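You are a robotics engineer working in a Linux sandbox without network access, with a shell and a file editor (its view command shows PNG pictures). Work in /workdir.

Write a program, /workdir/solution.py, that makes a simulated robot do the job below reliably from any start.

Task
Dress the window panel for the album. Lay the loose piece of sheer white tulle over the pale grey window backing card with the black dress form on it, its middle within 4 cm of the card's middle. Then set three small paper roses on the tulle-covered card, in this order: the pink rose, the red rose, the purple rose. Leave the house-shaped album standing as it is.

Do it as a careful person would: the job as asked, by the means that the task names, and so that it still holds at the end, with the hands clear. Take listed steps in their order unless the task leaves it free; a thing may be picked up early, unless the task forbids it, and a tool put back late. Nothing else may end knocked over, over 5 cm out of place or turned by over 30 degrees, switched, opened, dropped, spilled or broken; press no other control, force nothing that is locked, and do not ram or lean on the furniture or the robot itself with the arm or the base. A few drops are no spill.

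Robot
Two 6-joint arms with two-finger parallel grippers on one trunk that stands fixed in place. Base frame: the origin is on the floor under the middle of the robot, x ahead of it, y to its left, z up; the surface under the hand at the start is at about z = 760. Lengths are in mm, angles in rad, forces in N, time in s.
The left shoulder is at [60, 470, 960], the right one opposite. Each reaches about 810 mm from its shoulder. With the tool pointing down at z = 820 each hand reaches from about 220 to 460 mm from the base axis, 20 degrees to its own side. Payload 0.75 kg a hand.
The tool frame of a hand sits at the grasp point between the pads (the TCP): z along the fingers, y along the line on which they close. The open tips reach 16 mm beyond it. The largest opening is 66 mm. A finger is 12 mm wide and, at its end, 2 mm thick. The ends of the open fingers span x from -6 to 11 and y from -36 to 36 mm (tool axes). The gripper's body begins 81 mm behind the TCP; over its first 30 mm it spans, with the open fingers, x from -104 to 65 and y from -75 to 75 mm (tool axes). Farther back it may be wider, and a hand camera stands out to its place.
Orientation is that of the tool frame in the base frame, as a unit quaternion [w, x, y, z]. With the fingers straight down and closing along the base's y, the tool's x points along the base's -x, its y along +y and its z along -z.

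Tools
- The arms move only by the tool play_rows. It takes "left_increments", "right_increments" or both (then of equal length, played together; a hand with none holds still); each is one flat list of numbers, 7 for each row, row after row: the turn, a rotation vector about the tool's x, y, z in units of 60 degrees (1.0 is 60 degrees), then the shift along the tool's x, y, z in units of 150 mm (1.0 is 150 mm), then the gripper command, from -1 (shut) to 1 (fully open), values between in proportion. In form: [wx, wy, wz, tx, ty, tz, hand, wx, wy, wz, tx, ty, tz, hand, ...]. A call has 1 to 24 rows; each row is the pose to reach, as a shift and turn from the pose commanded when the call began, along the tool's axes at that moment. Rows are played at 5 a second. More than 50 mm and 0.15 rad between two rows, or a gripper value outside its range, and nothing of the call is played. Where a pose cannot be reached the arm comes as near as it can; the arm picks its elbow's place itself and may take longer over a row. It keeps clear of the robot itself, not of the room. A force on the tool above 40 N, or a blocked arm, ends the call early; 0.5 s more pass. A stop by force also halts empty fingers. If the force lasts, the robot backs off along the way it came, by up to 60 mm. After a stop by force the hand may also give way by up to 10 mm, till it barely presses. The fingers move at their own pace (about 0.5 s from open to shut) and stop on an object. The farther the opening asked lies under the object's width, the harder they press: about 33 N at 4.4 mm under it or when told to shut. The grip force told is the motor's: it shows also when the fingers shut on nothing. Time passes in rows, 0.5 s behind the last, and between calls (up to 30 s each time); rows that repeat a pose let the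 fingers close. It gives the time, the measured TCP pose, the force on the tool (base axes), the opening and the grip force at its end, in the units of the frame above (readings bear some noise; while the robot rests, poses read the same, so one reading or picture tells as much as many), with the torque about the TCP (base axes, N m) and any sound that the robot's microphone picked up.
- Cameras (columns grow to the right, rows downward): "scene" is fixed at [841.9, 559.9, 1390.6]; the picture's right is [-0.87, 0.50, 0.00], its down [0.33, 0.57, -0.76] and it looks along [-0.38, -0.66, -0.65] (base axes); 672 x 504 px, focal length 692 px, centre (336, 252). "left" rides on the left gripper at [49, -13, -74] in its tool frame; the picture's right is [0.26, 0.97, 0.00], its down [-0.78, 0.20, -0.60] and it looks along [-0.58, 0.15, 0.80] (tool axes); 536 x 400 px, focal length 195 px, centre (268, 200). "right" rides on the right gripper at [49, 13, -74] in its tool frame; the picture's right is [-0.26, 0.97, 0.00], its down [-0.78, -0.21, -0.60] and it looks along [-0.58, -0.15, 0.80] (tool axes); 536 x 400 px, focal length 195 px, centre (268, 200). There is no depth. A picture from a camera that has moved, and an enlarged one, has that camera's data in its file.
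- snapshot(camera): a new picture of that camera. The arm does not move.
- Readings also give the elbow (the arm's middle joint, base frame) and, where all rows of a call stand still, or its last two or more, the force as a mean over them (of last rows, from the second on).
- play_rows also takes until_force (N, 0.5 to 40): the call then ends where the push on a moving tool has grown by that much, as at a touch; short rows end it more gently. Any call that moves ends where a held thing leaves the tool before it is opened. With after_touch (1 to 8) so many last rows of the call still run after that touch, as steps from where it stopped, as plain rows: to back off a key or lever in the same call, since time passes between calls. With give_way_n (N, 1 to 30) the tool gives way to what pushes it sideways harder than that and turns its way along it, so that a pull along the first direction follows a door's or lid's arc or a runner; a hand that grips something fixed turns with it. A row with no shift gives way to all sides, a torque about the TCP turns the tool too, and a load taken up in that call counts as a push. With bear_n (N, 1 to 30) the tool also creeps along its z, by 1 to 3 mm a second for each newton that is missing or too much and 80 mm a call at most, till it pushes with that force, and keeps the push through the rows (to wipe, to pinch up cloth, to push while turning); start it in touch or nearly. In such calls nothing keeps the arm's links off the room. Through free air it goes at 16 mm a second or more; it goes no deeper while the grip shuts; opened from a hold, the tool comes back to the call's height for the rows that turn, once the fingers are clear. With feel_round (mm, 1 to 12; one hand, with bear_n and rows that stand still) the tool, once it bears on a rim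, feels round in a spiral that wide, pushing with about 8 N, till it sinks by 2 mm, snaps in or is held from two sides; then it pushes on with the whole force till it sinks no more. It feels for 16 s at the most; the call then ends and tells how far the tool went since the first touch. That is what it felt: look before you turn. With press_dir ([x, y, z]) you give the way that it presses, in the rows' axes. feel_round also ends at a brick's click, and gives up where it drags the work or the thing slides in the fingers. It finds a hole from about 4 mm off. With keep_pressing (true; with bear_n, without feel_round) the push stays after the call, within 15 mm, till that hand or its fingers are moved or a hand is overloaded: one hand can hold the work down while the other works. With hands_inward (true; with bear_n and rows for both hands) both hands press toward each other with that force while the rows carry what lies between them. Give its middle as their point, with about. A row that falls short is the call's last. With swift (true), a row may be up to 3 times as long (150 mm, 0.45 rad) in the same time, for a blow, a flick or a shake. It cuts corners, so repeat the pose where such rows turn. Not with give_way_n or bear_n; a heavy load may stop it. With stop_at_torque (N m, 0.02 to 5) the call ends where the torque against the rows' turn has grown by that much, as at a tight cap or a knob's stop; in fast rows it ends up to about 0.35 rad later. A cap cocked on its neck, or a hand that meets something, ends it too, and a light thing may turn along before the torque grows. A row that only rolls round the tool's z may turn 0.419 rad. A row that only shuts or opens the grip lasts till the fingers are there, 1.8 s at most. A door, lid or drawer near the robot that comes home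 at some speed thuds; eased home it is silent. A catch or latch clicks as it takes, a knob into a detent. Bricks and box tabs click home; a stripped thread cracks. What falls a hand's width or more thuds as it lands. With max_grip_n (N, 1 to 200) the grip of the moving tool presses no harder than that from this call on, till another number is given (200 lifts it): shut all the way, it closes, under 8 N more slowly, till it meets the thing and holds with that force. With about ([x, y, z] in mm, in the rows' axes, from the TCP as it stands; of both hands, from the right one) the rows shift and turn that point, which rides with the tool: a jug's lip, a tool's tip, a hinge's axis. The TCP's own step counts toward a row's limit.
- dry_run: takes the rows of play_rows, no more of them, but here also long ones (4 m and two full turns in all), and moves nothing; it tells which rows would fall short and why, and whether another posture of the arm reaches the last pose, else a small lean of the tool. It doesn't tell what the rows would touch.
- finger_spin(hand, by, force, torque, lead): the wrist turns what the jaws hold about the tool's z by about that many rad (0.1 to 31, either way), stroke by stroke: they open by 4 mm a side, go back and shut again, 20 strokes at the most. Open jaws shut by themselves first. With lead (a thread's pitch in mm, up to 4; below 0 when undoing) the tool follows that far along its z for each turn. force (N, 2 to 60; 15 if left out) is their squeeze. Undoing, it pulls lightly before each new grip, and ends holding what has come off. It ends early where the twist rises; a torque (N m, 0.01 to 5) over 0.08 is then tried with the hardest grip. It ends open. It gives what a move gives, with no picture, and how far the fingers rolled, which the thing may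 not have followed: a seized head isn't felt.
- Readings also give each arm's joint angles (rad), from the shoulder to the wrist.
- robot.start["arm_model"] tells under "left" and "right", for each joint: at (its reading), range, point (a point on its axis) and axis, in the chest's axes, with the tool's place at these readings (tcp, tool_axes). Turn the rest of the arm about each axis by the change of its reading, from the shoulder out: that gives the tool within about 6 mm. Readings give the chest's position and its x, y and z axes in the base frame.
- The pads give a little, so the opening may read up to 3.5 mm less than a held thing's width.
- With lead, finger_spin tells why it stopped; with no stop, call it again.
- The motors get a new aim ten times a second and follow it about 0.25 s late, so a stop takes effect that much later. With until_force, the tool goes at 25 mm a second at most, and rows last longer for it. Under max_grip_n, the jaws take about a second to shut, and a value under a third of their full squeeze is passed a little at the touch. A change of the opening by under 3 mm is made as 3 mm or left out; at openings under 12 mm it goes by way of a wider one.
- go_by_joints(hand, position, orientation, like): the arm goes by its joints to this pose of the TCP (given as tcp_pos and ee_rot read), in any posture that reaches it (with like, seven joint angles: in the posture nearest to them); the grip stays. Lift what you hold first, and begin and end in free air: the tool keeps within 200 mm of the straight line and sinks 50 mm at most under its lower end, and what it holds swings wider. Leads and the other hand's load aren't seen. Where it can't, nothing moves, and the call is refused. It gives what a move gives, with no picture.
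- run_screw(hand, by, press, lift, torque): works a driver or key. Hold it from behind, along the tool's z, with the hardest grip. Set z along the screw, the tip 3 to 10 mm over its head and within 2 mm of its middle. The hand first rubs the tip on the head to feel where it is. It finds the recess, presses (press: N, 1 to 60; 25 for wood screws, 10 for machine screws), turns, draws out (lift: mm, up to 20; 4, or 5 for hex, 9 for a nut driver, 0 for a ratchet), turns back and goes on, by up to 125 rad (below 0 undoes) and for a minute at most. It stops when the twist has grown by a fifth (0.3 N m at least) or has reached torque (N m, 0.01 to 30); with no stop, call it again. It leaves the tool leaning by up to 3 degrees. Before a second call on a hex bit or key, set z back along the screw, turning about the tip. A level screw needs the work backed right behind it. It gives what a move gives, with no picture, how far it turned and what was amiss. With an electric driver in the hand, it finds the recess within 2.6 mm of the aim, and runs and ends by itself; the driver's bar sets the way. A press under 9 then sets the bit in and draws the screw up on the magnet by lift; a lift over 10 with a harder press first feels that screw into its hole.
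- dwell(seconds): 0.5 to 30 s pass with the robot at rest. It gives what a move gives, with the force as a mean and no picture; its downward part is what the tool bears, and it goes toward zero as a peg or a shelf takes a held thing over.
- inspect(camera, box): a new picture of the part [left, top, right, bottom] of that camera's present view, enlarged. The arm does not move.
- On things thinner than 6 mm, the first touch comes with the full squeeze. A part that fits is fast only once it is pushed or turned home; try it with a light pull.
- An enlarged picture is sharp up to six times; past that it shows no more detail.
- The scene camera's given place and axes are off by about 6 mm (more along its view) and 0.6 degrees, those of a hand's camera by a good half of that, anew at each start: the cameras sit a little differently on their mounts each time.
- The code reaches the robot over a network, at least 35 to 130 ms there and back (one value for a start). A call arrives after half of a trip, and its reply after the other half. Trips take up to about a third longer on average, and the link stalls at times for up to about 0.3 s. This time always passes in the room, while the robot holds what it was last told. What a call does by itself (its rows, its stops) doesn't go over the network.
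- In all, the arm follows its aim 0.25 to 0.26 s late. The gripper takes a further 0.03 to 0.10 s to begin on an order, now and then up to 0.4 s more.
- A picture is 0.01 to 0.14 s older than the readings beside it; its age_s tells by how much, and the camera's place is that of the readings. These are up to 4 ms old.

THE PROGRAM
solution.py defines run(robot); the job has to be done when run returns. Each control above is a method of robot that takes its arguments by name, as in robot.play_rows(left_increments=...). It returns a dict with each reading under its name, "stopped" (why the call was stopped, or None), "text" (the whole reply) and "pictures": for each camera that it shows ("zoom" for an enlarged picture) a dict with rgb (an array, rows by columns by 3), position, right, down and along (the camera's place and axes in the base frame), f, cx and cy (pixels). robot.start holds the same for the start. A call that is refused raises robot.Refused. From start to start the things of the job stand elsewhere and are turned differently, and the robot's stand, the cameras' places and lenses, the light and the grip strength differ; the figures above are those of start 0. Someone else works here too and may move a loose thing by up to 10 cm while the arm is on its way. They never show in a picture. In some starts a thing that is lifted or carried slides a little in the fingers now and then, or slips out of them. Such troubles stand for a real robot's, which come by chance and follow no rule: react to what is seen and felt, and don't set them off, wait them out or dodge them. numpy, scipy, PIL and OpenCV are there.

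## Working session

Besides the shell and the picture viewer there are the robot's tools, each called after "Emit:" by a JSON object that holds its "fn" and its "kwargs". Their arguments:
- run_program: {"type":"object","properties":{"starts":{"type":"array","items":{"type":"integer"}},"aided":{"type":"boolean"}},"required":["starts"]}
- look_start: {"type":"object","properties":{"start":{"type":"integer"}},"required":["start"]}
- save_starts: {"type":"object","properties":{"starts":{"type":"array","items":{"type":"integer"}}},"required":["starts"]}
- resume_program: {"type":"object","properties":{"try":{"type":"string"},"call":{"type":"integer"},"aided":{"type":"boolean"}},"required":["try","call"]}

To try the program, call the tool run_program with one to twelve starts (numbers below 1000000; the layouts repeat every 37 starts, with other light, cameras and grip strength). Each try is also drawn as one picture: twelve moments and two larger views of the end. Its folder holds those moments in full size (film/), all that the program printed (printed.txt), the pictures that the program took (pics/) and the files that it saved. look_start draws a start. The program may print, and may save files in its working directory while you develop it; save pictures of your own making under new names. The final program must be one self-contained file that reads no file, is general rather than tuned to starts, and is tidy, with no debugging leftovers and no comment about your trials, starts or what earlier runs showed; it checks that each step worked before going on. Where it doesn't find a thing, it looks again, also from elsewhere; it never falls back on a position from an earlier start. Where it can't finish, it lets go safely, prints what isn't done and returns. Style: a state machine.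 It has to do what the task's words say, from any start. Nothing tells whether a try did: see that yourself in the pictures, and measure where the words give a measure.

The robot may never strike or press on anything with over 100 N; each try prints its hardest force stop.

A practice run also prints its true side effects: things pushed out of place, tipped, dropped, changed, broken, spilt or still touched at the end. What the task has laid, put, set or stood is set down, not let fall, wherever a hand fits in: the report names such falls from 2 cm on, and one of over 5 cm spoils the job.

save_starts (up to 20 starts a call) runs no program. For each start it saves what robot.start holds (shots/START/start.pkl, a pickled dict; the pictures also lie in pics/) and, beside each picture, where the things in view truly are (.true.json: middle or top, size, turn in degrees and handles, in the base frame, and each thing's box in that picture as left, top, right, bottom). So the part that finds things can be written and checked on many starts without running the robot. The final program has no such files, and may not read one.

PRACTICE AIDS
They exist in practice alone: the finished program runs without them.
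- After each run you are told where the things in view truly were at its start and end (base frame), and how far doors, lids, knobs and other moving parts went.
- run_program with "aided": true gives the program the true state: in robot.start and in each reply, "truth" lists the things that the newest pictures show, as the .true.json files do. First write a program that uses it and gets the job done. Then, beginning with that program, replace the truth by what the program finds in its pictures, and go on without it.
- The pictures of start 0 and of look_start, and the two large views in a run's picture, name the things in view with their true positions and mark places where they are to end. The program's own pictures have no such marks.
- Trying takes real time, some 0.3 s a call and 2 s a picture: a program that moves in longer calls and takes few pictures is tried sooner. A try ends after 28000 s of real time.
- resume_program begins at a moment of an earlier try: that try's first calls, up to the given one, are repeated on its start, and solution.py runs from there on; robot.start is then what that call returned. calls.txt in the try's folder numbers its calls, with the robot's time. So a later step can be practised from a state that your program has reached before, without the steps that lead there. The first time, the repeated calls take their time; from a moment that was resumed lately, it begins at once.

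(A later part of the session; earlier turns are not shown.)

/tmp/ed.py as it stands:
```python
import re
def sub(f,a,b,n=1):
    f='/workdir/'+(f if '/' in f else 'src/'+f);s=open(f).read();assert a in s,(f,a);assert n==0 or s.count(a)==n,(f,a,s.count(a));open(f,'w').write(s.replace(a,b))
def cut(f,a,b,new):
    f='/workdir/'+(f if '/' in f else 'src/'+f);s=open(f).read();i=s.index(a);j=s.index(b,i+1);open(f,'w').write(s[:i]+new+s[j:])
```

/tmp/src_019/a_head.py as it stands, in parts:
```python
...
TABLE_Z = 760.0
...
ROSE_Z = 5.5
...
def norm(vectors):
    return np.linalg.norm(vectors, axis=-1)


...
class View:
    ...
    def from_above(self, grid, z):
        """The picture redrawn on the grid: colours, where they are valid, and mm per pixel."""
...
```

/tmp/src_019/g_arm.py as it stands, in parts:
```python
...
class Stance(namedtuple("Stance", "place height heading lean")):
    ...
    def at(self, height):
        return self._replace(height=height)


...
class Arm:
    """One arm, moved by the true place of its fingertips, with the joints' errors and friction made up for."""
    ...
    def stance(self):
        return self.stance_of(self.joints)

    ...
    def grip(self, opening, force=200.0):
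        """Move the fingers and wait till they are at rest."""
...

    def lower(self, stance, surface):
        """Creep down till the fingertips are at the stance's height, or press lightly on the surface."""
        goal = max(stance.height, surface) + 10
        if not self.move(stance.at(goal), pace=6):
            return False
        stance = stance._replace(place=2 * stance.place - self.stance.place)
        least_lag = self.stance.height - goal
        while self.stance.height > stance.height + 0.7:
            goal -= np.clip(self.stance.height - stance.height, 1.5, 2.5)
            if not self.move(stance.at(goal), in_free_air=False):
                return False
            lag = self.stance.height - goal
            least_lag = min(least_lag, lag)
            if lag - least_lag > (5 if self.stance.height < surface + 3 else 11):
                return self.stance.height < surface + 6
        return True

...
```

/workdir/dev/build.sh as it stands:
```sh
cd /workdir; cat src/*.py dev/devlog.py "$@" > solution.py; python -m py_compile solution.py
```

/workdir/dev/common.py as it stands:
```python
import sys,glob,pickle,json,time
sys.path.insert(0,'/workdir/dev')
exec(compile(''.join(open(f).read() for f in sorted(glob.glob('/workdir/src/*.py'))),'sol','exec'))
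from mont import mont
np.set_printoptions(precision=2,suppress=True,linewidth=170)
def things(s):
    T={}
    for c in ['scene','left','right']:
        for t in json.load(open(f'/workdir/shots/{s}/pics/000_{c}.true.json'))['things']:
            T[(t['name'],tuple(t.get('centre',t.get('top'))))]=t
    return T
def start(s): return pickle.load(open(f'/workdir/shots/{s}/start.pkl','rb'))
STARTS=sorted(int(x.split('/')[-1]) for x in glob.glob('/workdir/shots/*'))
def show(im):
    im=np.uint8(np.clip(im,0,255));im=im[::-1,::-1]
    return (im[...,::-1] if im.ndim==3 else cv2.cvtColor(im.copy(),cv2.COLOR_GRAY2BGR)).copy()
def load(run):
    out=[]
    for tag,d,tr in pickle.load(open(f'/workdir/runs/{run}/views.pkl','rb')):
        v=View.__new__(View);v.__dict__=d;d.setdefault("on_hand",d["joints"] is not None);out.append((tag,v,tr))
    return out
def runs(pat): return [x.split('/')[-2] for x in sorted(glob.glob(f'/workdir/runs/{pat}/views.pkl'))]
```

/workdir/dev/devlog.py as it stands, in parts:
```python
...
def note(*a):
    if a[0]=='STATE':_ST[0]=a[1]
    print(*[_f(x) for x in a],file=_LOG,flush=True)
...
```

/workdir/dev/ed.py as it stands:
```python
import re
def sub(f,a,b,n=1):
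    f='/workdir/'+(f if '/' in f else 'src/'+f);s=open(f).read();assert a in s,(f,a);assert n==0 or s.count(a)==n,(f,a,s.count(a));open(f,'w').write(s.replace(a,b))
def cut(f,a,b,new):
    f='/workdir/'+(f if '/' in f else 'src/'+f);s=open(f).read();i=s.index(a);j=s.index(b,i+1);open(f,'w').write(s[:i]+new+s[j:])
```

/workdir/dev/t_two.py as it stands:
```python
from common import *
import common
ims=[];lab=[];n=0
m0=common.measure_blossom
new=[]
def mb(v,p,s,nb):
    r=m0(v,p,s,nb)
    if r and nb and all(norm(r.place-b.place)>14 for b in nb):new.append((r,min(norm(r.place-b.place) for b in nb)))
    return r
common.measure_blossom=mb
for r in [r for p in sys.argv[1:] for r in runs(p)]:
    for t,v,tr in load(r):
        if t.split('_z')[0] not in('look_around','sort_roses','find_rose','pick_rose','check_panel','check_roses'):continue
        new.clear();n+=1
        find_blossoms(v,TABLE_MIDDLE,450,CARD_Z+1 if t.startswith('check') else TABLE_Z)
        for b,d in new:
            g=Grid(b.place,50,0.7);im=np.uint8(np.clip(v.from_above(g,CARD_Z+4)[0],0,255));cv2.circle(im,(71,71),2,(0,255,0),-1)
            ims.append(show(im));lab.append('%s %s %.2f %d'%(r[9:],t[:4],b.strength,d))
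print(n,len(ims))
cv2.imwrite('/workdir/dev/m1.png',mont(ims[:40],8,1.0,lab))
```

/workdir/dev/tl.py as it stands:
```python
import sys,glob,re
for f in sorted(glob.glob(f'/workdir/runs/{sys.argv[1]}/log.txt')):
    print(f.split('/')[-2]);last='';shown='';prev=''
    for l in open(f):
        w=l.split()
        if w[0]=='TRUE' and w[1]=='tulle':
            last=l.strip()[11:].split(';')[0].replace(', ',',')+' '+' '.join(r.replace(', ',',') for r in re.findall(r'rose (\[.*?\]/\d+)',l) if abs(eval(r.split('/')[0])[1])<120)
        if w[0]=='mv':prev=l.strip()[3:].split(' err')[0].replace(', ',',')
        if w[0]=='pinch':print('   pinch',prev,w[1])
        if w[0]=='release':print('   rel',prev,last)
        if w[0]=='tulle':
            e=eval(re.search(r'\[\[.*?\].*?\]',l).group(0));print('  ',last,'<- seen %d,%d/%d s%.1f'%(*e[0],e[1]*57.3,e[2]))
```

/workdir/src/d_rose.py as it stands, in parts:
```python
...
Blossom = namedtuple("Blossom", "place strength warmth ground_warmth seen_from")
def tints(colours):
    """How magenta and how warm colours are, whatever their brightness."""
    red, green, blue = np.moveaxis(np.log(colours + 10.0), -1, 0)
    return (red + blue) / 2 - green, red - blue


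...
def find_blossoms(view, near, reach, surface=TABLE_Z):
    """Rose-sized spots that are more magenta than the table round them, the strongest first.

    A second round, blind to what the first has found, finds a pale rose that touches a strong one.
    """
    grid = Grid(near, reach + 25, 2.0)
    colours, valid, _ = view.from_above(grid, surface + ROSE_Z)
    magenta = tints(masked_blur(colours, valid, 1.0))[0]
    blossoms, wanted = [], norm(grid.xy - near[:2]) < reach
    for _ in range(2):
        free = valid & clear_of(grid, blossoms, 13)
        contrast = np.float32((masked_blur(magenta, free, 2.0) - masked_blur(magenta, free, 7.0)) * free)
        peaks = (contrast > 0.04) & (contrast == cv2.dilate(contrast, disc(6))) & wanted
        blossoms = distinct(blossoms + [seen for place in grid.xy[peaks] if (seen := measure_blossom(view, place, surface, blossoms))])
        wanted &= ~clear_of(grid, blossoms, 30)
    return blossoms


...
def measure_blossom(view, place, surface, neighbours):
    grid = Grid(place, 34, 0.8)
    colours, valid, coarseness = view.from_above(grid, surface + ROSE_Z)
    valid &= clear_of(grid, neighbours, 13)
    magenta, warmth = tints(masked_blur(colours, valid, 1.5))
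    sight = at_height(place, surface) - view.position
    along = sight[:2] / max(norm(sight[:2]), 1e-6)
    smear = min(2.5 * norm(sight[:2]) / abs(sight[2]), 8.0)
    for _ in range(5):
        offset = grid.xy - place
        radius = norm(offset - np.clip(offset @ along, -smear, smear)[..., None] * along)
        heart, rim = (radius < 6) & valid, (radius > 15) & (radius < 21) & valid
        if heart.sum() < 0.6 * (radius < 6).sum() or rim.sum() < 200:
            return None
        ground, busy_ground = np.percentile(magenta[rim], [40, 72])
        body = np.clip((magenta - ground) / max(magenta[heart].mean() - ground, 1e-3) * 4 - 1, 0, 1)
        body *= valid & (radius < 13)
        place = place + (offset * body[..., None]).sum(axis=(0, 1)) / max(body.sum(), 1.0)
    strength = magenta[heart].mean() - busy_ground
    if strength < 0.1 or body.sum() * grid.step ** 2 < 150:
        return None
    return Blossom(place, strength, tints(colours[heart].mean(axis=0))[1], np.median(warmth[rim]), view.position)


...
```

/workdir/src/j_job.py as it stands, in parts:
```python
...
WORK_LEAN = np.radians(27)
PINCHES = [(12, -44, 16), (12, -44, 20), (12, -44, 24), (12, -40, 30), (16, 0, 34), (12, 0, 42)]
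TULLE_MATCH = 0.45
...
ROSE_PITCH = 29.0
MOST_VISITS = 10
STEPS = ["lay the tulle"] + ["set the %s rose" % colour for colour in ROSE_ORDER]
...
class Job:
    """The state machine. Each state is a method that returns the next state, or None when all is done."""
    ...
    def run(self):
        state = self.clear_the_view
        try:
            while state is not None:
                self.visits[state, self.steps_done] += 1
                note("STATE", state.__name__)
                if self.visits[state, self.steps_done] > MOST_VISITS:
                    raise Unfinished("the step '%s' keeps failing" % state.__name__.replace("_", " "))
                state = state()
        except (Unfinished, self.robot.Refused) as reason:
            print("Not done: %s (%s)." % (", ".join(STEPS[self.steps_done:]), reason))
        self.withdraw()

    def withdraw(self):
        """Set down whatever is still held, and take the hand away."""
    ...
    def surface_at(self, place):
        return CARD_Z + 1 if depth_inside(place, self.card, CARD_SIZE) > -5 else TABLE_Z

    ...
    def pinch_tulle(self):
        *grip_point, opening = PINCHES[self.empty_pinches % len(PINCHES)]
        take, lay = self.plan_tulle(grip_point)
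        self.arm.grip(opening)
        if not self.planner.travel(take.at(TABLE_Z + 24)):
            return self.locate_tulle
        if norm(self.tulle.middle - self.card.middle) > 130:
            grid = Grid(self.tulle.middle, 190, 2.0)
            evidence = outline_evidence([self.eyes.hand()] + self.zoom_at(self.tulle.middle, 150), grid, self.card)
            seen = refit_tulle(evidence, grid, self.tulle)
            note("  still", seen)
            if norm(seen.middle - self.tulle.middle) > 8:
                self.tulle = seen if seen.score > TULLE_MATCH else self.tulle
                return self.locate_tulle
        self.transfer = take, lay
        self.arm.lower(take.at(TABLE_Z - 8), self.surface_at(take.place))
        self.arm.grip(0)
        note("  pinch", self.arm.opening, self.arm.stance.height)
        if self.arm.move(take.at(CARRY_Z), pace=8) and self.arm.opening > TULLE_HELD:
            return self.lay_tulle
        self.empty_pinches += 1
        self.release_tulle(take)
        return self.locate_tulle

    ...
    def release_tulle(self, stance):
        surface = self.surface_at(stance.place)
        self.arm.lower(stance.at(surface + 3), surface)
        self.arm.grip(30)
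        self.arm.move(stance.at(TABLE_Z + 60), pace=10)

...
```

View /workdir/dev/m1.png

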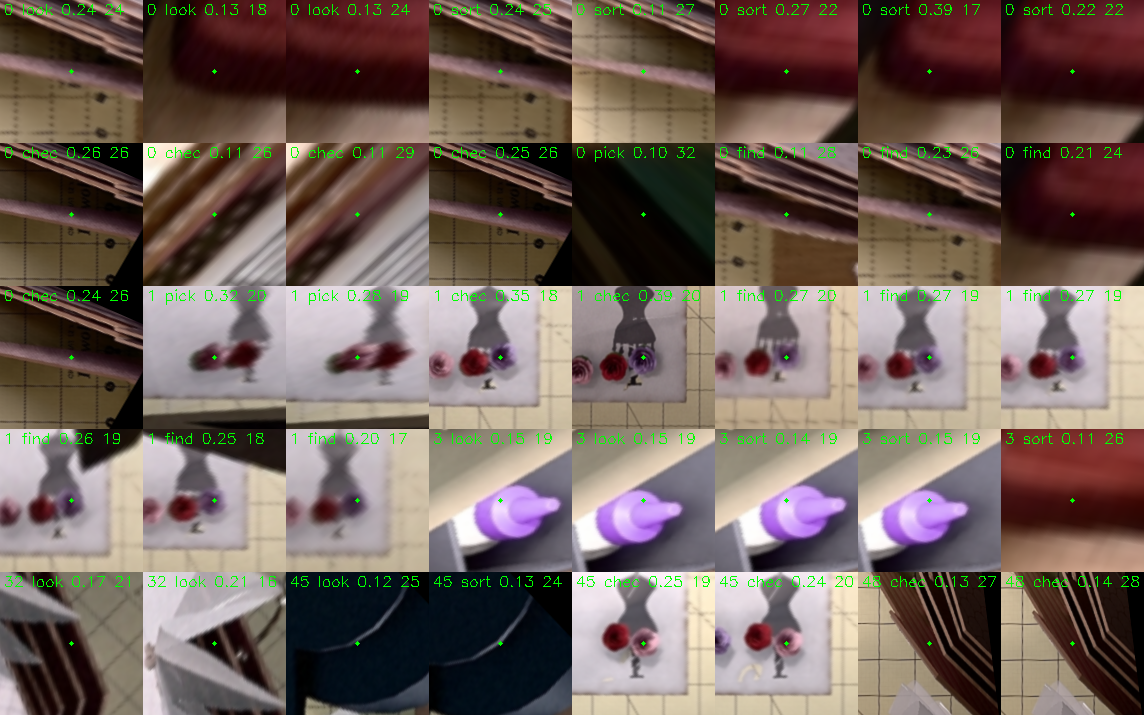

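```bash
cd /workdir/dev; python - <<'E'
from ed import *
sub('d_rose.py','''    if strength < 0.1 or body.sum() * grid.step ** 2 < 150:
        return None
    return Blossom(place, strength, tints(colours[heart].mean(axis=0))[1], np.median(warmth[rim]), view.position)
''','''    shade = tints(colours[heart].mean(axis=0))[1]
    part_of_neighbour = any(norm(place - other.place) < 35 and other.warmth - shade < 0.45 for other in neighbours)
    if strength < 0.1 or body.sum() * grid.step ** 2 < 150 or part_of_neighbour:
        return None
    return Blossom(place, strength, shade, np.median(warmth[rim]), view.position)
''')
sub('d_rose.py','finds a pale rose that touches a strong one.','finds a paler rose that touches the red one.')
sub('d_rose.py','colours, valid, coarseness = view.from_above(grid, surface + ROSE_Z)','colours, valid, _ = view.from_above(grid, surface + ROSE_Z)')
E
sed -i 's/^print(n,len(ims))/print(n,len(ims),lab)/' t_two.py; python t_two.py '025*' '019*' '024_start4[01]'; cd ..; head -c 600 runs/025_start0/calls.txt; ls runs/025_start0
```

```text
276 11 ['1 chec 0.35 18', '1 chec 0.39 20', '1 find 0.27 20', '1 find 0.27 19', '1 find 0.27 19', '1 find 0.26 19', '1 find 0.25 18', '1 find 0.20 17', '45 chec 0.25 19', '45 chec 0.24 20', '67 look 0.11 28']
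1 3.8 s play_rows
2 7.4 s play_rows
3 7.5 s snapshot
4 14.1 s play_rows
5 14.2 s snapshot
6 16.4 s play_rows
7 16.6 s snapshot
8 18.8 s play_rows
9 18.9 s snapshot
10 21.1 s play_rows
11 21.2 s snapshot
12 23.4 s play_rows
13 23.5 s snapshot
14 25.8 s play_rows
15 25.9 s snapshot
16 29.5 s play_rows
17 29.6 s snapshot
18 33.1 s play_rows
19 33.2 s snapshot
20 33.4 s inspect
21 41.3 s play_rows
22 41.4 s snapshot
23 45.4 s play_rows
24 45.5 s snapshot
25 50.7 s play_rows
26 50.8 s snapshot
27 54.8 s play_rows
28 54.9 s snapshot
29 64.9 s play_rows
30 65.0 s snapshot
31 65.1 s inspect
32 66.7 s calls.txt
film
film.png
leads.pkl
log.txt
pics
printed.txt
solution.py
views.pkl
```

```bash
cd /workdir/dev; python - <<'E'
from ed import *
sub('g_arm.py','''    def lower(self, stance, surface):
        """Creep down till the fingertips are at the stance's height, or press lightly on the surface."""''','''    def lower(self, stance, surface, press=5.0):
        """Creep down till the fingertips are at the stance's height, or lag their aim by the press (mm) on the surface."""''')
sub('g_arm.py','(5 if self.stance.height < surface + 3 else 11)','(press if self.stance.height < surface + 3 else 11)')
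sub('j_job.py','PINCHES = [(12, -44, 16), (12, -44, 20), (12, -44, 24), (12, -40, 30), (16, 0, 34), (12, 0, 42)]','PINCHES = [(12, -26, 26), (12, -26, 30), (16, 0, 34), (12, -20, 34), (12, 0, 42)]\nPINCH_PRESS = 10.0')
sub('j_job.py','self.arm.lower(take.at(TABLE_Z - 8), self.surface_at(take.place))','self.arm.lower(take.at(TABLE_Z - 8), self.surface_at(take.place), PINCH_PRESS)')
E
cat > x4.py <<'E'

def _stop(s):return None
_stop.__name__='sort_roses'
Job.sort_roses=_stop
_ti=Arm.take_in
def _ti2(s,r):
    _ti(s,r)
    if _ST[0]=='pinch_tulle' and s.stance.height<768:note('F',r[s.side+'_force'],s.stance.height,s.opening)
Arm.take_in=_ti2
E
sh build.sh dev/x4.py
```

```text
(no output)
```

Emit:
{"fn": "run_program", "kwargs": {"starts": [0,1,3,72,46,57], "aided": true}}

```text
start 0: the program ran to its end; ended at 152 s after 89 calls; force stops 0; side effects: none; picture: runs/026_start0/film.png
truly, at the start (base frame, mm): tulle piece middle [304.0, 17.0, 763.0], its own corners [[258.0, 71.0, 760.0], [266.0, -36.0, 760.0], [348.0, -36.0, 760.0], [340.0, 71.0, 760.0]], 100% lying open; window backing top [467.0, 22.0, 763.0], turned -92.0 degrees; paper rose middle [415.0, 207.0, 764.0], turned 115.0 degrees; paper rose middle [546.0, 249.0, 764.0], turned 24.0 degrees; paper rose middle [457.0, 311.0, 764.0], turned -127.0 degrees; mini album middle [611.0, -225.0, 866.0], turned -86.0 degrees; large tulle bow middle [570.0, -175.0, 956.0], its own corners [[566.0, -233.0, 946.0], [568.0, -162.0, 978.0], [565.0, -146.0, 923.0], [573.0, -121.0, 932.0]], 31% lying open; window backing middle [467.0, 22.0, 762.0], turned -90.0 degrees; large tulle bow knot middle [579.0, -179.0, 954.0], turned to -0.1 degrees (shut 0.0, open 188.0); small tulle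 bow middle [566.0, -265.0, 969.0], its own corners [[558.0, -241.0, 995.0], [560.0, -262.0, 999.0], [558.0, -286.0, 994.0], [559.0, -231.0, 987.0]], 23% lying open; small tulle bow knot middle [570.0, -266.0, 954.0], turned to -0.0 degrees (shut 0.0, open 188.0); album cover middle [558.0, -220.0, 860.0], turned to 24.8 degrees (shut 0.0, open 255.0); striped album page middle [590.0, -219.0, 847.0], turned to 8.5 degrees (shut 0.0, open 255.0); flowered album page middle [595.0, -223.0, 850.0], turned to 9.6 degrees (shut 0.0, open 255.0); craft mat top [527.0, -68.0, 761.0], turned -90.0 degrees; dotted album page middle [613.0, -224.0, 850.0], turned to 2.7 degrees (shut 0.0, open 255.0)
truly, at the end (base frame, mm): tulle piece middle [464.0, 24.0, 771.0], its own corners [[435.0, 87.0, 763.0], [419.0, -19.0, 763.0], [477.0, -38.0, 763.0], [512.0, 62.0, 763.0]], 95% lying open; window backing top [467.0, 22.0, 763.0], turned -92.0 degrees; paper rose middle [415.0, 207.0, 764.0], turned 115.0 degrees; paper rose middle [546.0, 249.0, 764.0], turned 24.0 degrees; paper rose middle [457.0, 311.0, 764.0], turned -127.0 degrees; mini album middle [611.0, -225.0, 866.0], turned -86.0 degrees; small tulle bow middle [566.0, -265.0, 969.0], its own corners [[558.0, -241.0, 995.0], [560.0, -262.0, 999.0], [558.0, -286.0, 994.0], [559.0, -231.0, 987.0]], 23% lying open; small tulle bow knot middle [570.0, -266.0, 954.0], turned to -0.0 degrees (shut 0.0, open 188.0); album cover middle [558.0, -220.0, 860.0], turned to 24.9 degrees (shut 0.0, open 255.0); large tulle bow knot middle [579.0, -179.0, 954.0], turned to -0.1 degrees (shut 0.0, open 188.0); large tulle bow middle [570.0, -175.0, 956.0], its own corners [[566.0, -233.0, 946.0], [568.0, -162.0, 978.0], [564.0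, -146.0, 923.0], [573.0, -121.0, 932.0]], 31% lying open; flowered album page middle [595.0, -223.0, 850.0], turned to 9.6 degrees (shut 0.0, open 255.0); striped album page middle [590.0, -219.0, 847.0], turned to 8.4 degrees (shut 0.0, open 255.0); dotted album page middle [613.0, -224.0, 850.0], turned to 2.7 degrees (shut 0.0, open 255.0)
truly, parts that move: large tulle bow knot turns from 0 (shut) to 188 (open) degrees: -0.1 at the start, -0.1 to -0.1 on the way, -0.1 at the end; small tulle bow knot turns from 0 (shut) to 188 (open) degrees: -0 at the start, -0 to -0 on the way, -0 at the end; album cover turns from 0 (shut) to 255 (open) degrees: 24.8 at the start, 24.8 to 24.9 on the way, 24.9 at the end; striped album page turns from 0 (shut) to 255 (open) degrees: 8.5 at the start, 8.4 to 8.5 on the way, 8.4 at the end; flowered album page turns from 0 (shut) to 255 (open) degrees: 9.6 at the start, 9.6 to 9.6 on the way, 9.6 at the end; dotted album page turns from 0 (shut) to 255 (open) degrees: 2.7 at the start, 2.7 to 2.7 on the way, 2.7 at the end

start 1: the program ran to its end; ended at 214 s after 147 calls; force stops 0; side effects: none; picture: runs/026_start1/film.png
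truly, at the start (base frame, mm): tulle piece middle [304.0, -33.0, 763.0], its own corners [[258.0, 21.0, 760.0], [266.0, -86.0, 760.0], [348.0, -86.0, 760.0], [340.0, 21.0, 760.0]], 100% lying open; window backing top [467.0, -28.0, 763.0], turned -92.0 degrees; paper rose middle [395.0, 247.0, 764.0], turned 130.0 degrees; paper rose middle [576.0, 232.0, 764.0], turned 71.0 degrees; paper rose middle [411.0, 131.0, 764.0], turned 77.0 degrees; mini album middle [626.0, -254.0, 866.0], turned 63.0 degrees; large tulle bow knot middle [630.0, -310.0, 954.0], turned to -0.2 degrees (shut 0.0, open 188.0); large tulle bow middle [636.0, -318.0, 956.0], its own corners [[669.0, -271.0, 946.0], [631.0, -330.0, 978.0], [626.0, -345.0, 923.0], [606.0, -363.0, 932.0]], 32% lying open; craft mat top [527.0, -118.0, 761.0], turned -90.0 degrees; dotted album page middle [625.0, -254.0, 850.0], turned to 2.8 degrees (shut 0.0, open 255.0); window backing middle [467.0, -28.0, 762.0], turned -90.0 degrees; small tulle bow middle [686.0, -243.0, 969.0], its own corners [[680.0, -267.0, 995.0], [689.0, -249.0, 999.0], [703.0, -229.0, 994.0], [674.0, -276.0, 987.0]], 23% lying open; small tulle bow knot middle [682.0, -240.0, 954.0], turned to -0.1 degrees (shut 0.0, open 188.0); flowered album page middle [639.0, -264.0, 850.0], turned to 9.6 degrees (shut 0.0, open 255.0); striped album page middle [641.0, -270.0, 847.0], turned to 8.5 degrees (shut 0.0, open 255.0); album cover middle [669.0, -285.0, 860.0], turned to 24.8 degrees (shut 0.0, open 255.0)
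truly, at the end (base frame, mm): tulle piece middle [481.0, -21.0, 771.0], its own corners [[434.0, 30.0, 776.0], [451.0, -74.0, 763.0], [520.0, -73.0, 774.0], [512.0, 32.0, 766.0]], 93% lying open; window backing top [467.0, -28.0, 763.0], turned -92.0 degrees; paper rose middle [395.0, 247.0, 764.0], turned 130.0 degrees; paper rose middle [576.0, 232.0, 764.0], turned 71.0 degrees; paper rose middle [411.0, 131.0, 764.0], turned 77.0 degrees; mini album middle [626.0, -254.0, 866.0], turned 63.0 degrees; large tulle bow middle [636.0, -318.0, 956.0], its own corners [[669.0, -271.0, 946.0], [632.0, -330.0, 978.0], [626.0, -345.0, 923.0], [606.0, -363.0, 932.0]], 32% lying open; large tulle bow knot middle [630.0, -310.0, 954.0], turned to -0.2 degrees (shut 0.0, open 188.0); dotted album page middle [624.0, -254.0, 850.0], turned to 2.6 degrees (shut 0.0, open 255.0); flowered album page middle [639.0, -264.0, 850.0], turned to 9.6 degrees (shut 0.0, open 255.0); striped album page middle [641.0, -270.0, 847.0], turned to 8.3 degrees (shut 0.0, open 255.0); small tulle bow middle [686.0, -243.0, 969.0], its own corners [[680.0, -267.0, 995.0], [689.0, -249.0, 999.0], [703.0, -229.0, 994.0], [674.0, -276.0, 987.0]], 23% lying open; album cover middle [669.0, -285.0, 860.0], turned to 24.9 degrees (shut 0.0, open 255.0); small tulle bow knot middle [682.0, -240.0, 954.0], turned to -0.1 degrees (shut 0.0, open 188.0)
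truly, parts that move: large tulle bow knot turns from 0 (shut) to 188 (open) degrees: -0.2 at the start, -0.2 to -0.2 on the way, -0.2 at the end; dotted album page turns from 0 (shut) to 255 (open) degrees: 2.8 at the start, 2.6 to 2.8 on the way, 2.6 at the end; small tulle bow knot turns from 0 (shut) to 188 (open) degrees: -0.1 at the start, -0.1 to -0.1 on the way, -0.1 at the end; flowered album page turns from 0 (shut) to 255 (open) degrees: 9.6 at the start, 9.6 to 9.6 on the way, 9.6 at the end; striped album page turns from 0 (shut) to 255 (open) degrees: 8.5 at the start, 8.3 to 8.5 on the way, 8.3 at the end; album cover turns from 0 (shut) to 255 (open) degrees: 24.8 at the start, 24.8 to 24.9 on the way, 24.9 at the end; striped photo flap turns from 0 (shut) to 165 (open) degrees: 0 at the start, 0 to 0 on the way, 0 at the end

start 3: the program ran to its end; ended at 108 s after 64 calls; force stops 0; side effects: none; picture: runs/026_start3/film.png
truly, at the start (base frame, mm): tulle piece middle [304.0, 17.0, 763.0], its own corners [[258.0, 71.0, 760.0], [266.0, -36.0, 760.0], [348.0, -36.0, 760.0], [340.0, 71.0, 760.0]], 100% lying open; window backing top [467.0, 22.0, 763.0], turned -92.0 degrees; paper rose middle [472.0, 304.0, 764.0], turned -159.0 degrees; paper rose middle [607.0, 309.0, 764.0], turned -89.0 degrees; paper rose middle [406.0, 295.0, 764.0], turned 49.0 degrees; mini album middle [632.0, -172.0, 866.0], turned 58.0 degrees; window backing middle [467.0, 22.0, 762.0], turned -90.0 degrees; craft mat top [527.0, -68.0, 761.0], turned -90.0 degrees; large tulle bow knot middle [630.0, -228.0, 954.0], turned to -0.2 degrees (shut 0.0, open 188.0); large tulle bow middle [634.0, -237.0, 956.0], its own corners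 [[673.0, -193.0, 946.0], [629.0, -248.0, 978.0], [622.0, -263.0, 923.0], [601.0, -278.0, 932.0]], 33% lying open; dotted album page middle [630.0, -172.0, 850.0], turned to 2.7 degrees (shut 0.0, open 255.0); flowered album page middle [643.0, -184.0, 850.0], turned to 9.6 degrees (shut 0.0, open 255.0); striped album page middle [645.0, -190.0, 847.0], turned to 8.5 degrees (shut 0.0, open 255.0); small tulle bow knot middle [689.0, -164.0, 954.0], turned to -0.1 degrees (shut 0.0, open 188.0); small tulle bow middle [692.0, -167.0, 969.0], its own corners [[684.0, -191.0, 995.0], [695.0, -173.0, 999.0], [711.0, -154.0, 994.0], [677.0, -198.0, 987.0]], 23% lying open; album cover middle [671.0, -207.0, 860.0], turned to 24.8 degrees (shut 0.0, open 255.0)
truly, at the end (base frame, mm): tulle piece middle [461.0, 22.0, 772.0], its own corners [[426.0, 82.0, 763.0], [422.0, -26.0, 763.0], [489.0, -36.0, 765.0], [505.0, 67.0, 770.0]], 99% lying open; window backing top [467.0, 22.0, 763.0], turned -92.0 degrees; paper rose middle [472.0, 304.0, 764.0], turned -159.0 degrees; paper rose middle [607.0, 309.0, 764.0], turned -89.0 degrees; paper rose middle [406.0, 295.0, 764.0], turned 49.0 degrees; mini album middle [632.0, -172.0, 866.0], turned 58.0 degrees; large tulle bow middle [634.0, -237.0, 956.0], its own corners [[673.0, -193.0, 946.0], [629.0, -248.0, 978.0], [622.0, -263.0, 923.0], [601.0, -278.0, 932.0]], 33% lying open; large tulle bow knot middle [630.0, -228.0, 954.0], turned to -0.2 degrees (shut 0.0, open 188.0)
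truly, parts that move: large tulle bow knot turns from 0 (shut) to 188 (open) degrees: -0.2 at the start, -0.2 to -0.2 on the way, -0.2 at the end; dotted album page turns from 0 (shut) to 255 (open) degrees: 2.7 at the start, 2.7 to 2.7 on the way, 2.7 at the end; flowered album page turns from 0 (shut) to 255 (open) degrees: 9.6 at the start, 9.6 to 9.6 on the way, 9.6 at the end; striped album page turns from 0 (shut) to 255 (open) degrees: 8.5 at the start, 8.4 to 8.5 on the way, 8.4 at the end; small tulle bow knot turns from 0 (shut) to 188 (open) degrees: -0.1 at the start, -0.1 to -0.1 on the way, -0.1 at the end; album cover turns from 0 (shut) to 255 (open) degrees: 24.8 at the start, 24.8 to 24.8 on the way, 24.8 at the end

start 72: the program ran to its end; ended at 113 s after 66 calls; force stops 0; side effects: none; picture: runs/026_start72/film.png
truly, at the start (base frame, mm): tulle piece middle [304.0, -33.0, 763.0], its own corners [[258.0, 21.0, 760.0], [266.0, -86.0, 760.0], [348.0, -86.0, 760.0], [340.0, 21.0, 760.0]], 100% lying open; window backing top [467.0, -28.0, 763.0], turned -92.0 degrees; paper rose middle [339.0, 159.0, 764.0], turned -84.0 degrees; paper rose middle [550.0, 343.0, 764.0], turned -85.0 degrees; paper rose middle [279.0, 270.0, 764.0], turned 163.0 degrees; mini album middle [616.0, -231.0, 866.0], turned -66.0 degrees; large tulle bow middle [561.0, -198.0, 956.0], its own corners [[576.0, -254.0, 946.0], [554.0, -187.0, 978.0], [545.0, -173.0, 924.0], [544.0, -147.0, 932.0]], 34% lying open; large tulle bow knot middle [570.0, -198.0, 954.0], turned to -0.1 degrees (shut 0.0, open 188.0); album cover middle [565.0, -245.0, 860.0], turned to 24.8 degrees (shut 0.0, open 255.0); small tulle bow middle [588.0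, -284.0, 969.0], its own corners [[572.0, -264.0, 995.0], [581.0, -283.0, 999.0], [587.0, -307.0, 994.0], [569.0, -254.0, 987.0]], 23% lying open; small tulle bow knot middle [592.0, -283.0, 954.0], turned to -0.0 degrees (shut 0.0, open 188.0); card tag middle [581.0, -190.0, 825.0], turned -76.0 degrees; striped album page middle [594.0, -232.0, 847.0], turned to 8.5 degrees (shut 0.0, open 255.0); flowered album page middle [600.0, -234.0, 850.0], turned to 9.6 degrees (shut 0.0, open 255.0); window backing middle [467.0, -28.0, 762.0], turned -90.0 degrees; craft mat top [527.0, -118.0, 761.0], turned -90.0 degrees
truly, at the end (base frame, mm): tulle piece middle [477.0, -29.0, 770.0], its own corners [[418.0, 8.0, 763.0], [461.0, -90.0, 763.0], [531.0, -67.0, 772.0], [497.0, 30.0, 763.0]], 99% lying open; window backing top [467.0, -28.0, 763.0], turned -92.0 degrees; paper rose middle [339.0, 159.0, 764.0], turned -84.0 degrees; paper rose middle [550.0, 343.0, 764.0], turned -85.0 degrees; paper rose middle [279.0, 270.0, 764.0], turned 163.0 degrees; mini album middle [616.0, -231.0, 866.0], turned -66.0 degrees; small tulle bow middle [588.0, -284.0, 969.0], its own corners [[572.0, -265.0, 995.0], [581.0, -283.0, 999.0], [587.0, -307.0, 994.0], [569.0, -254.0, 987.0]], 23% lying open; small tulle bow knot middle [592.0, -283.0, 954.0], turned to -0.0 degrees (shut 0.0, open 188.0); large tulle bow middle [561.0, -198.0, 956.0], its own corners [[576.0, -254.0, 946.0], [554.0, -187.0, 978.0], [545.0, -173.0, 923.0], [544.0, -147.0, 932.0]], 34% lying open; large tulle bow knot middle [570.0, -198.0, 954.0], turned to -0.1 degrees (shut 0.0, open 188.0); album cover middle [565.0, -245.0, 860.0], turned to 24.8 degrees (shut 0.0, open 255.0); striped album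 page middle [594.0, -232.0, 847.0], turned to 8.4 degrees (shut 0.0, open 255.0); flowered album page middle [600.0, -234.0, 850.0], turned to 9.6 degrees (shut 0.0, open 255.0); dotted album page middle [617.0, -230.0, 850.0], turned to 2.7 degrees (shut 0.0, open 255.0); card tag middle [581.0, -190.0, 825.0], turned -76.0 degrees
truly, parts that move: large tulle bow knot turns from 0 (shut) to 188 (open) degrees: -0.1 at the start, -0.1 to -0.1 on the way, -0.1 at the end; album cover turns from 0 (shut) to 255 (open) degrees: 24.8 at the start, 24.8 to 24.8 on the way, 24.8 at the end; small tulle bow knot turns from 0 (shut) to 188 (open) degrees: -0 at the start, -0 to -0 on the way, -0 at the end; striped album page turns from 0 (shut) to 255 (open) degrees: 8.5 at the start, 8.4 to 8.5 on the way, 8.4 at the end; flowered album page turns from 0 (shut) to 255 (open) degrees: 9.6 at the start, 9.6 to 9.6 on the way, 9.6 at the end; dotted album page turns from 0 (shut) to 255 (open) degrees: 2.8 at the start, 2.7 to 2.8 on the way, 2.7 at the end

start 46: the program ran to its end; ended at 150 s after 91 calls; force stops 0; side effects: none; picture: runs/026_start46/film.png
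truly, at the start (base frame, mm): tulle piece middle [304.0, 17.0, 763.0], its own corners [[258.0, 71.0, 760.0], [266.0, -36.0, 760.0], [348.0, -36.0, 760.0], [340.0, 71.0, 760.0]], 100% lying open; window backing top [467.0, 22.0, 763.0], turned -92.0 degrees; paper rose middle [387.0, 241.0, 764.0], turned 34.0 degrees; paper rose middle [568.0, 312.0, 764.0], turned -27.0 degrees; paper rose middle [287.0, 333.0, 764.0], turned -87.0 degrees; mini album middle [557.0, -236.0, 866.0], turned -148.0 degrees; small tulle bow middle [501.0, -215.0, 969.0], its own corners [[518.0, -196.0, 995.0], [501.0, -208.0, 999.0], [478.0, -217.0, 994.0], [528.0, -193.0, 987.0]], 24% lying open; small tulle bow knot middle [502.0, -219.0, 954.0], turned to -0.1 degrees (shut 0.0, open 188.0); album cover middle [537.0, -187.0, 860.0], turned to 24.8 degrees (shut 0.0, open 255.0); large tulle bow knot middle [583.0, -187.0, 954.0], turned to -0.2 degrees (shut 0.0, open 188.0); large tulle bow middle [583.0, -177.0, 956.0], its own corners [[529.0, -199.0, 946.0], [593.0, -169.0, 978.0], [605.0, -158.0, 923.0], [631.0, -154.0, 932.0]], 33% lying open; flowered album page middle [552.0, -221.0, 850.0], turned to 9.6 degrees (shut 0.0, open 255.0); striped album page middle [553.0, -215.0, 847.0], turned to 8.4 degrees (shut 0.0, open 255.0); dotted album page middle [559.0, -237.0, 850.0], turned to 2.8 degrees (shut 0.0, open 255.0); window backing middle [467.0, 22.0, 762.0], turned -90.0 degrees; card tag middle [593.0, -196.0, 825.0], turned -159.0 degrees
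truly, at the end (base frame, mm): tulle piece middle [474.0, 27.0, 770.0], its own corners [[437.0, 87.0, 763.0], [435.0, -21.0, 763.0], [496.0, -32.0, 763.0], [517.0, 73.0, 762.0]], 98% lying open; window backing top [467.0, 22.0, 763.0], turned -92.0 degrees; paper rose middle [387.0, 241.0, 764.0], turned 34.0 degrees; paper rose middle [568.0, 312.0, 764.0], turned -27.0 degrees; paper rose middle [287.0, 333.0, 764.0], turned -87.0 degrees; mini album middle [557.0, -236.0, 866.0], turned -148.0 degrees; small tulle bow middle [501.0, -215.0, 969.0], its own corners [[518.0, -196.0, 995.0], [501.0, -208.0, 999.0], [478.0, -217.0, 994.0], [528.0, -193.0, 987.0]], 24% lying open; dotted album page middle [559.0, -237.0, 850.0], turned to 2.7 degrees (shut 0.0, open 255.0); flowered album page middle [552.0, -221.0, 850.0], turned to 9.6 degrees (shut 0.0, open 255.0); large tulle bow knot middle [583.0, -187.0, 954.0], turned to -0.2 degrees (shut 0.0, open 188.0); striped album page middle [553.0, -215.0, 847.0], turned to 8.4 degrees (shut 0.0, open 255.0); album cover middle [537.0, -187.0, 860.0], turned to 24.8 degrees (shut 0.0, open 255.0); large tulle bow middle [583.0, -177.0, 956.0], its own corners [[529.0, -199.0, 946.0], [593.0, -169.0, 978.0], [605.0, -158.0, 923.0], [631.0, -154.0, 932.0]], 33% lying open; card tag middle [593.0, -196.0, 825.0], turned -159.0 degrees
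truly, parts that move: small tulle bow knot turns from 0 (shut) to 188 (open) degrees: -0.1 at the start, -0.1 to -0.1 on the way, -0.1 at the end; album cover turns from 0 (shut) to 255 (open) degrees: 24.8 at the start, 24.8 to 24.8 on the way, 24.8 at the end; large tulle bow knot turns from 0 (shut) to 188 (open) degrees: -0.2 at the start, -0.2 to -0.2 on the way, -0.2 at the end; flowered album page turns from 0 (shut) to 255 (open) degrees: 9.6 at the start, 9.6 to 9.6 on the way, 9.6 at the end; striped album page turns from 0 (shut) to 255 (open) degrees: 8.4 at the start, 8.4 to 8.4 on the way, 8.4 at the end; dotted album page turns from 0 (shut) to 255 (open) degrees: 2.8 at the start, 2.7 to 2.8 on the way, 2.7 at the end

start 57: the program ran to its end; ended at 148 s after 90 calls; force stops 0; side effects: none; picture: runs/026_start57/film.png
truly, at the start (base frame, mm): tulle piece middle [304.0, 67.0, 763.0], its own corners [[258.0, 121.0, 760.0], [266.0, 14.0, 760.0], [348.0, 14.0, 760.0], [340.0, 121.0, 760.0]], 100% lying open; window backing top [467.0, 72.0, 763.0], turned -92.0 degrees; paper rose middle [416.0, 406.0, 764.0], turned -125.0 degrees; paper rose middle [587.0, 381.0, 764.0], turned -101.0 degrees; paper rose middle [255.0, 252.0, 764.0], turned -178.0 degrees; mini album middle [624.0, -146.0, 866.0], turned 48.0 degrees; window backing middle [467.0, 72.0, 762.0], turned -90.0 degrees; craft mat top [527.0, -18.0, 761.0], turned -90.0 degrees; large tulle bow knot middle [613.0, -201.0, 954.0], turned to -0.2 degrees (shut 0.0, open 188.0); large tulle bow middle [617.0, -210.0, 956.0], its own corners [[661.0, -173.0, 946.0], [610.0, -221.0, 978.0], [601.0, -234.0, 923.0], [577.0, -246.0, 932.0]], 31% lying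 open; dotted album page middle [623.0, -146.0, 850.0], turned to 2.8 degrees (shut 0.0, open 255.0); flowered album page middle [634.0, -159.0, 850.0], turned to 9.6 degrees (shut 0.0, open 255.0); striped album page middle [635.0, -165.0, 847.0], turned to 8.5 degrees (shut 0.0, open 255.0); small tulle bow middle [685.0, -150.0, 969.0], its own corners [[673.0, -173.0, 995.0], [687.0, -157.0, 999.0], [705.0, -141.0, 994.0], [665.0, -179.0, 987.0]], 23% lying open; small tulle bow knot middle [682.0, -147.0, 954.0], turned to -0.0 degrees (shut 0.0, open 188.0); album cover middle [658.0, -187.0, 860.0], turned to 24.8 degrees (shut 0.0, open 255.0)
truly, at the end (base frame, mm): tulle piece middle [463.0, 74.0, 770.0], its own corners [[430.0, 136.0, 763.0], [420.0, 29.0, 763.0], [485.0, 14.0, 763.0], [510.0, 116.0, 768.0]], 98% lying open; window backing top [467.0, 72.0, 763.0], turned -92.0 degrees; paper rose middle [416.0, 406.0, 764.0], turned -125.0 degrees; paper rose middle [587.0, 381.0, 764.0], turned -101.0 degrees; paper rose middle [255.0, 252.0, 764.0], turned -178.0 degrees; mini album middle [624.0, -146.0, 866.0], turned 48.0 degrees; large tulle bow middle [617.0, -210.0, 956.0], its own corners [[661.0, -173.0, 946.0], [610.0, -221.0, 978.0], [601.0, -234.0, 923.0], [577.0, -246.0, 932.0]], 31% lying open; large tulle bow knot middle [613.0, -201.0, 954.0], turned to -0.2 degrees (shut 0.0, open 188.0); window frame middle [554.0, 655.0, 761.0], turned -93.0 degrees; card tag middle [602.0, -195.0, 825.0], turned 38.0 degrees
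truly, parts that move: large tulle bow knot turns from 0 (shut) to 188 (open) degrees: -0.2 at the start, -0.2 to -0.2 on the way, -0.2 at the end; dotted album page turns from 0 (shut) to 255 (open) degrees: 2.8 at the start, 2.7 to 2.8 on the way, 2.7 at the end; flowered album page turns from 0 (shut) to 255 (open) degrees: 9.6 at the start, 9.6 to 9.6 on the way, 9.6 at the end; striped album page turns from 0 (shut) to 255 (open) degrees: 8.5 at the start, 8.4 to 8.5 on the way, 8.4 at the end; small tulle bow knot turns from 0 (shut) to 188 (open) degrees: -0 at the start, -0 to -0 on the way, -0 at the end; album cover turns from 0 (shut) to 255 (open) degrees: 24.8 at the start, 24.8 to 24.8 on the way, 24.8 at the end
```

```bash
cd /workdir; python dev/tl.py '026*'; for s in 0 1; do grep -B5 '^  pinch' runs/026_start$s/log.txt | grep -v ' mv'| cut -c1-100 | head -12; done
```

```text
026_start0
   [304,17,763] top 766 open 10 rot 4  <- seen 300,16/5 s0.7
   pinch [313.8,-11.6,752.5] [-85.0,27.0] 0.0
   [314,22,763] top 766 open 10 rot 3  <- seen 310,20/0 s0.8
   pinch [321.0,-5.3,750.0] [-90.0,27.0] 2.5
   [464,24,771] top 783 open 0.95 rot -14  <- seen 465,20/-14 s2.2
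026_start1
   [304,-33,763] top 766 open 10 rot 4  <- seen 299,-34/5 s0.7
   pinch [312.8,-60.2,750.0] [-85.0,27.0] 0.0
   [316,-27,762] top 766 open 10 rot 4  <- seen 309,-29/0 s0.7
   pinch [320.7,-55.8,750.0] [-90.0,27.0] 1.2
   [316,-29,763] top 767 open 10 rot -1  <- seen 309,-31/0 s0.7
   pinch [325.5,-32.4,752.5] [-90.0,27.0] 0.0
   [325,-24,765] top 772 open 10 rot -7  <- seen 317,-26/-9 s0.6
   pinch [324.2,-48.8,750.0] [-100.0,27.0] 1.6
   [481,-21,771] top 786 open 0.93 rot 7  <- seen 467,-28/14 s2.1
026_start3
   [304,17,763] top 766 open 10 rot 4  <- seen 300,21/5 s0.8
   pinch [312.9,-4.4,750.0] [-85.0,23.0] 1.6
   [461,22,772] top 783 open 0.99 rot -5  <- seen 464,24/-5 s1.9
026_start46
   [304,17,763] top 766 open 10 rot 4  <- seen 305,20/5 s0.6
   pinch [317.6,-6.7,750.0] [-85.0,27.0] 0.0
   [312,24,763] top 766 open 10 rot 8  <- seen 313,26/5 s0.6
   pinch [327.9,-1.4,752.5] [-85.0,27.0] 1.8
   [474,27,770] top 785 open 0.98 rot -6  <- seen 472,28/-5 s2.3
026_start57
   [304,67,763] top 766 open 10 rot 4  <- seen 301,67/5 s0.6
   pinch [314.4,40.0,750.0] [-85.0,23.0] 0.0
   [316,70,763] top 766 open 10 rot 5  <- seen 311,70/0 s0.6
   pinch [323.1,43.5,750.0] [-90.0,23.0] 4.0
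   [463,74,770] top 782 open 0.98 rot -10  <- seen 456,71/-9 s2.1
026_start72
   [304,-33,763] top 766 open 10 rot 4  <- seen 307,-31/5 s0.6
   pinch [321.2,-57.0,752.5] [-85.0,27.0] 1.5
   [477,-29,770] top 782 open 0.99 rot 22  <- seen 475,-29/20 s2.2
F [-3.0, 6.6, 7.8] 761.24 25.9
F [-6.2, 10.5, 10.4] 761.24 25.9
F [-4.9, 6.1, 9.1] 761.2 0.0
  pinch 0.0 761.2
--
F [-7.9, 13.2, 14.9] 761.13 30.1
F [-4.2, 7.7, 14.2] 761.31 2.5
F [-4.3, 8.3, 13.3] 761.31 2.5
  pinch 2.5 761.31
F [-3.9, 9.2, 9.3] 760.73 26.0
F [-7.0, 12.3, 11.0] 760.72 26.0
F [-5.6, 9.1, 10.4] 760.73 0.0
  pinch 0.0 760.73
--
F [-8.5, 15.1, 11.0] 760.48 30.1
F [-5.6, 7.8, 8.9] 760.58 1.2
F [-5.6, 7.8, 9.4] 760.58 1.2
  pinch 1.2 760.58
--
F [-6.5, 13.3, 6.0] 760.78 33.8
F [-6.5, 10.1, 6.5] 760.75 33.8
```

```bash
cd /workdir/dev; python - <<'E'
from ed import *
sub('j_job.py','PINCHES = [(12, -26, 26), (12, -26, 30), (16, 0, 34), (12, -20, 34), (12, 0, 42)]\nPINCH_PRESS = 10.0','PINCHES = [((12, -22), 32.0), ((10, -22), 34.0), ((16, 0), 34.0), ((12, -22), 38.0)]\nPINCH_PRESS = 7.0\nTULLE_RELEASE = 30.0')
sub('j_job.py','*grip_point, opening =','grip_point, opening =')
sub('j_job.py','self.arm.grip(30)','self.arm.grip(TULLE_RELEASE)')
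sub('j_job.py','MOST_VISITS = 10','MOST_VISITS = 16')
sub('j_job.py','''reason))
        self.withdraw()''','''reason))
        finally:
            self.withdraw()''')
E
sh build.sh
```

```text
(no output)
```

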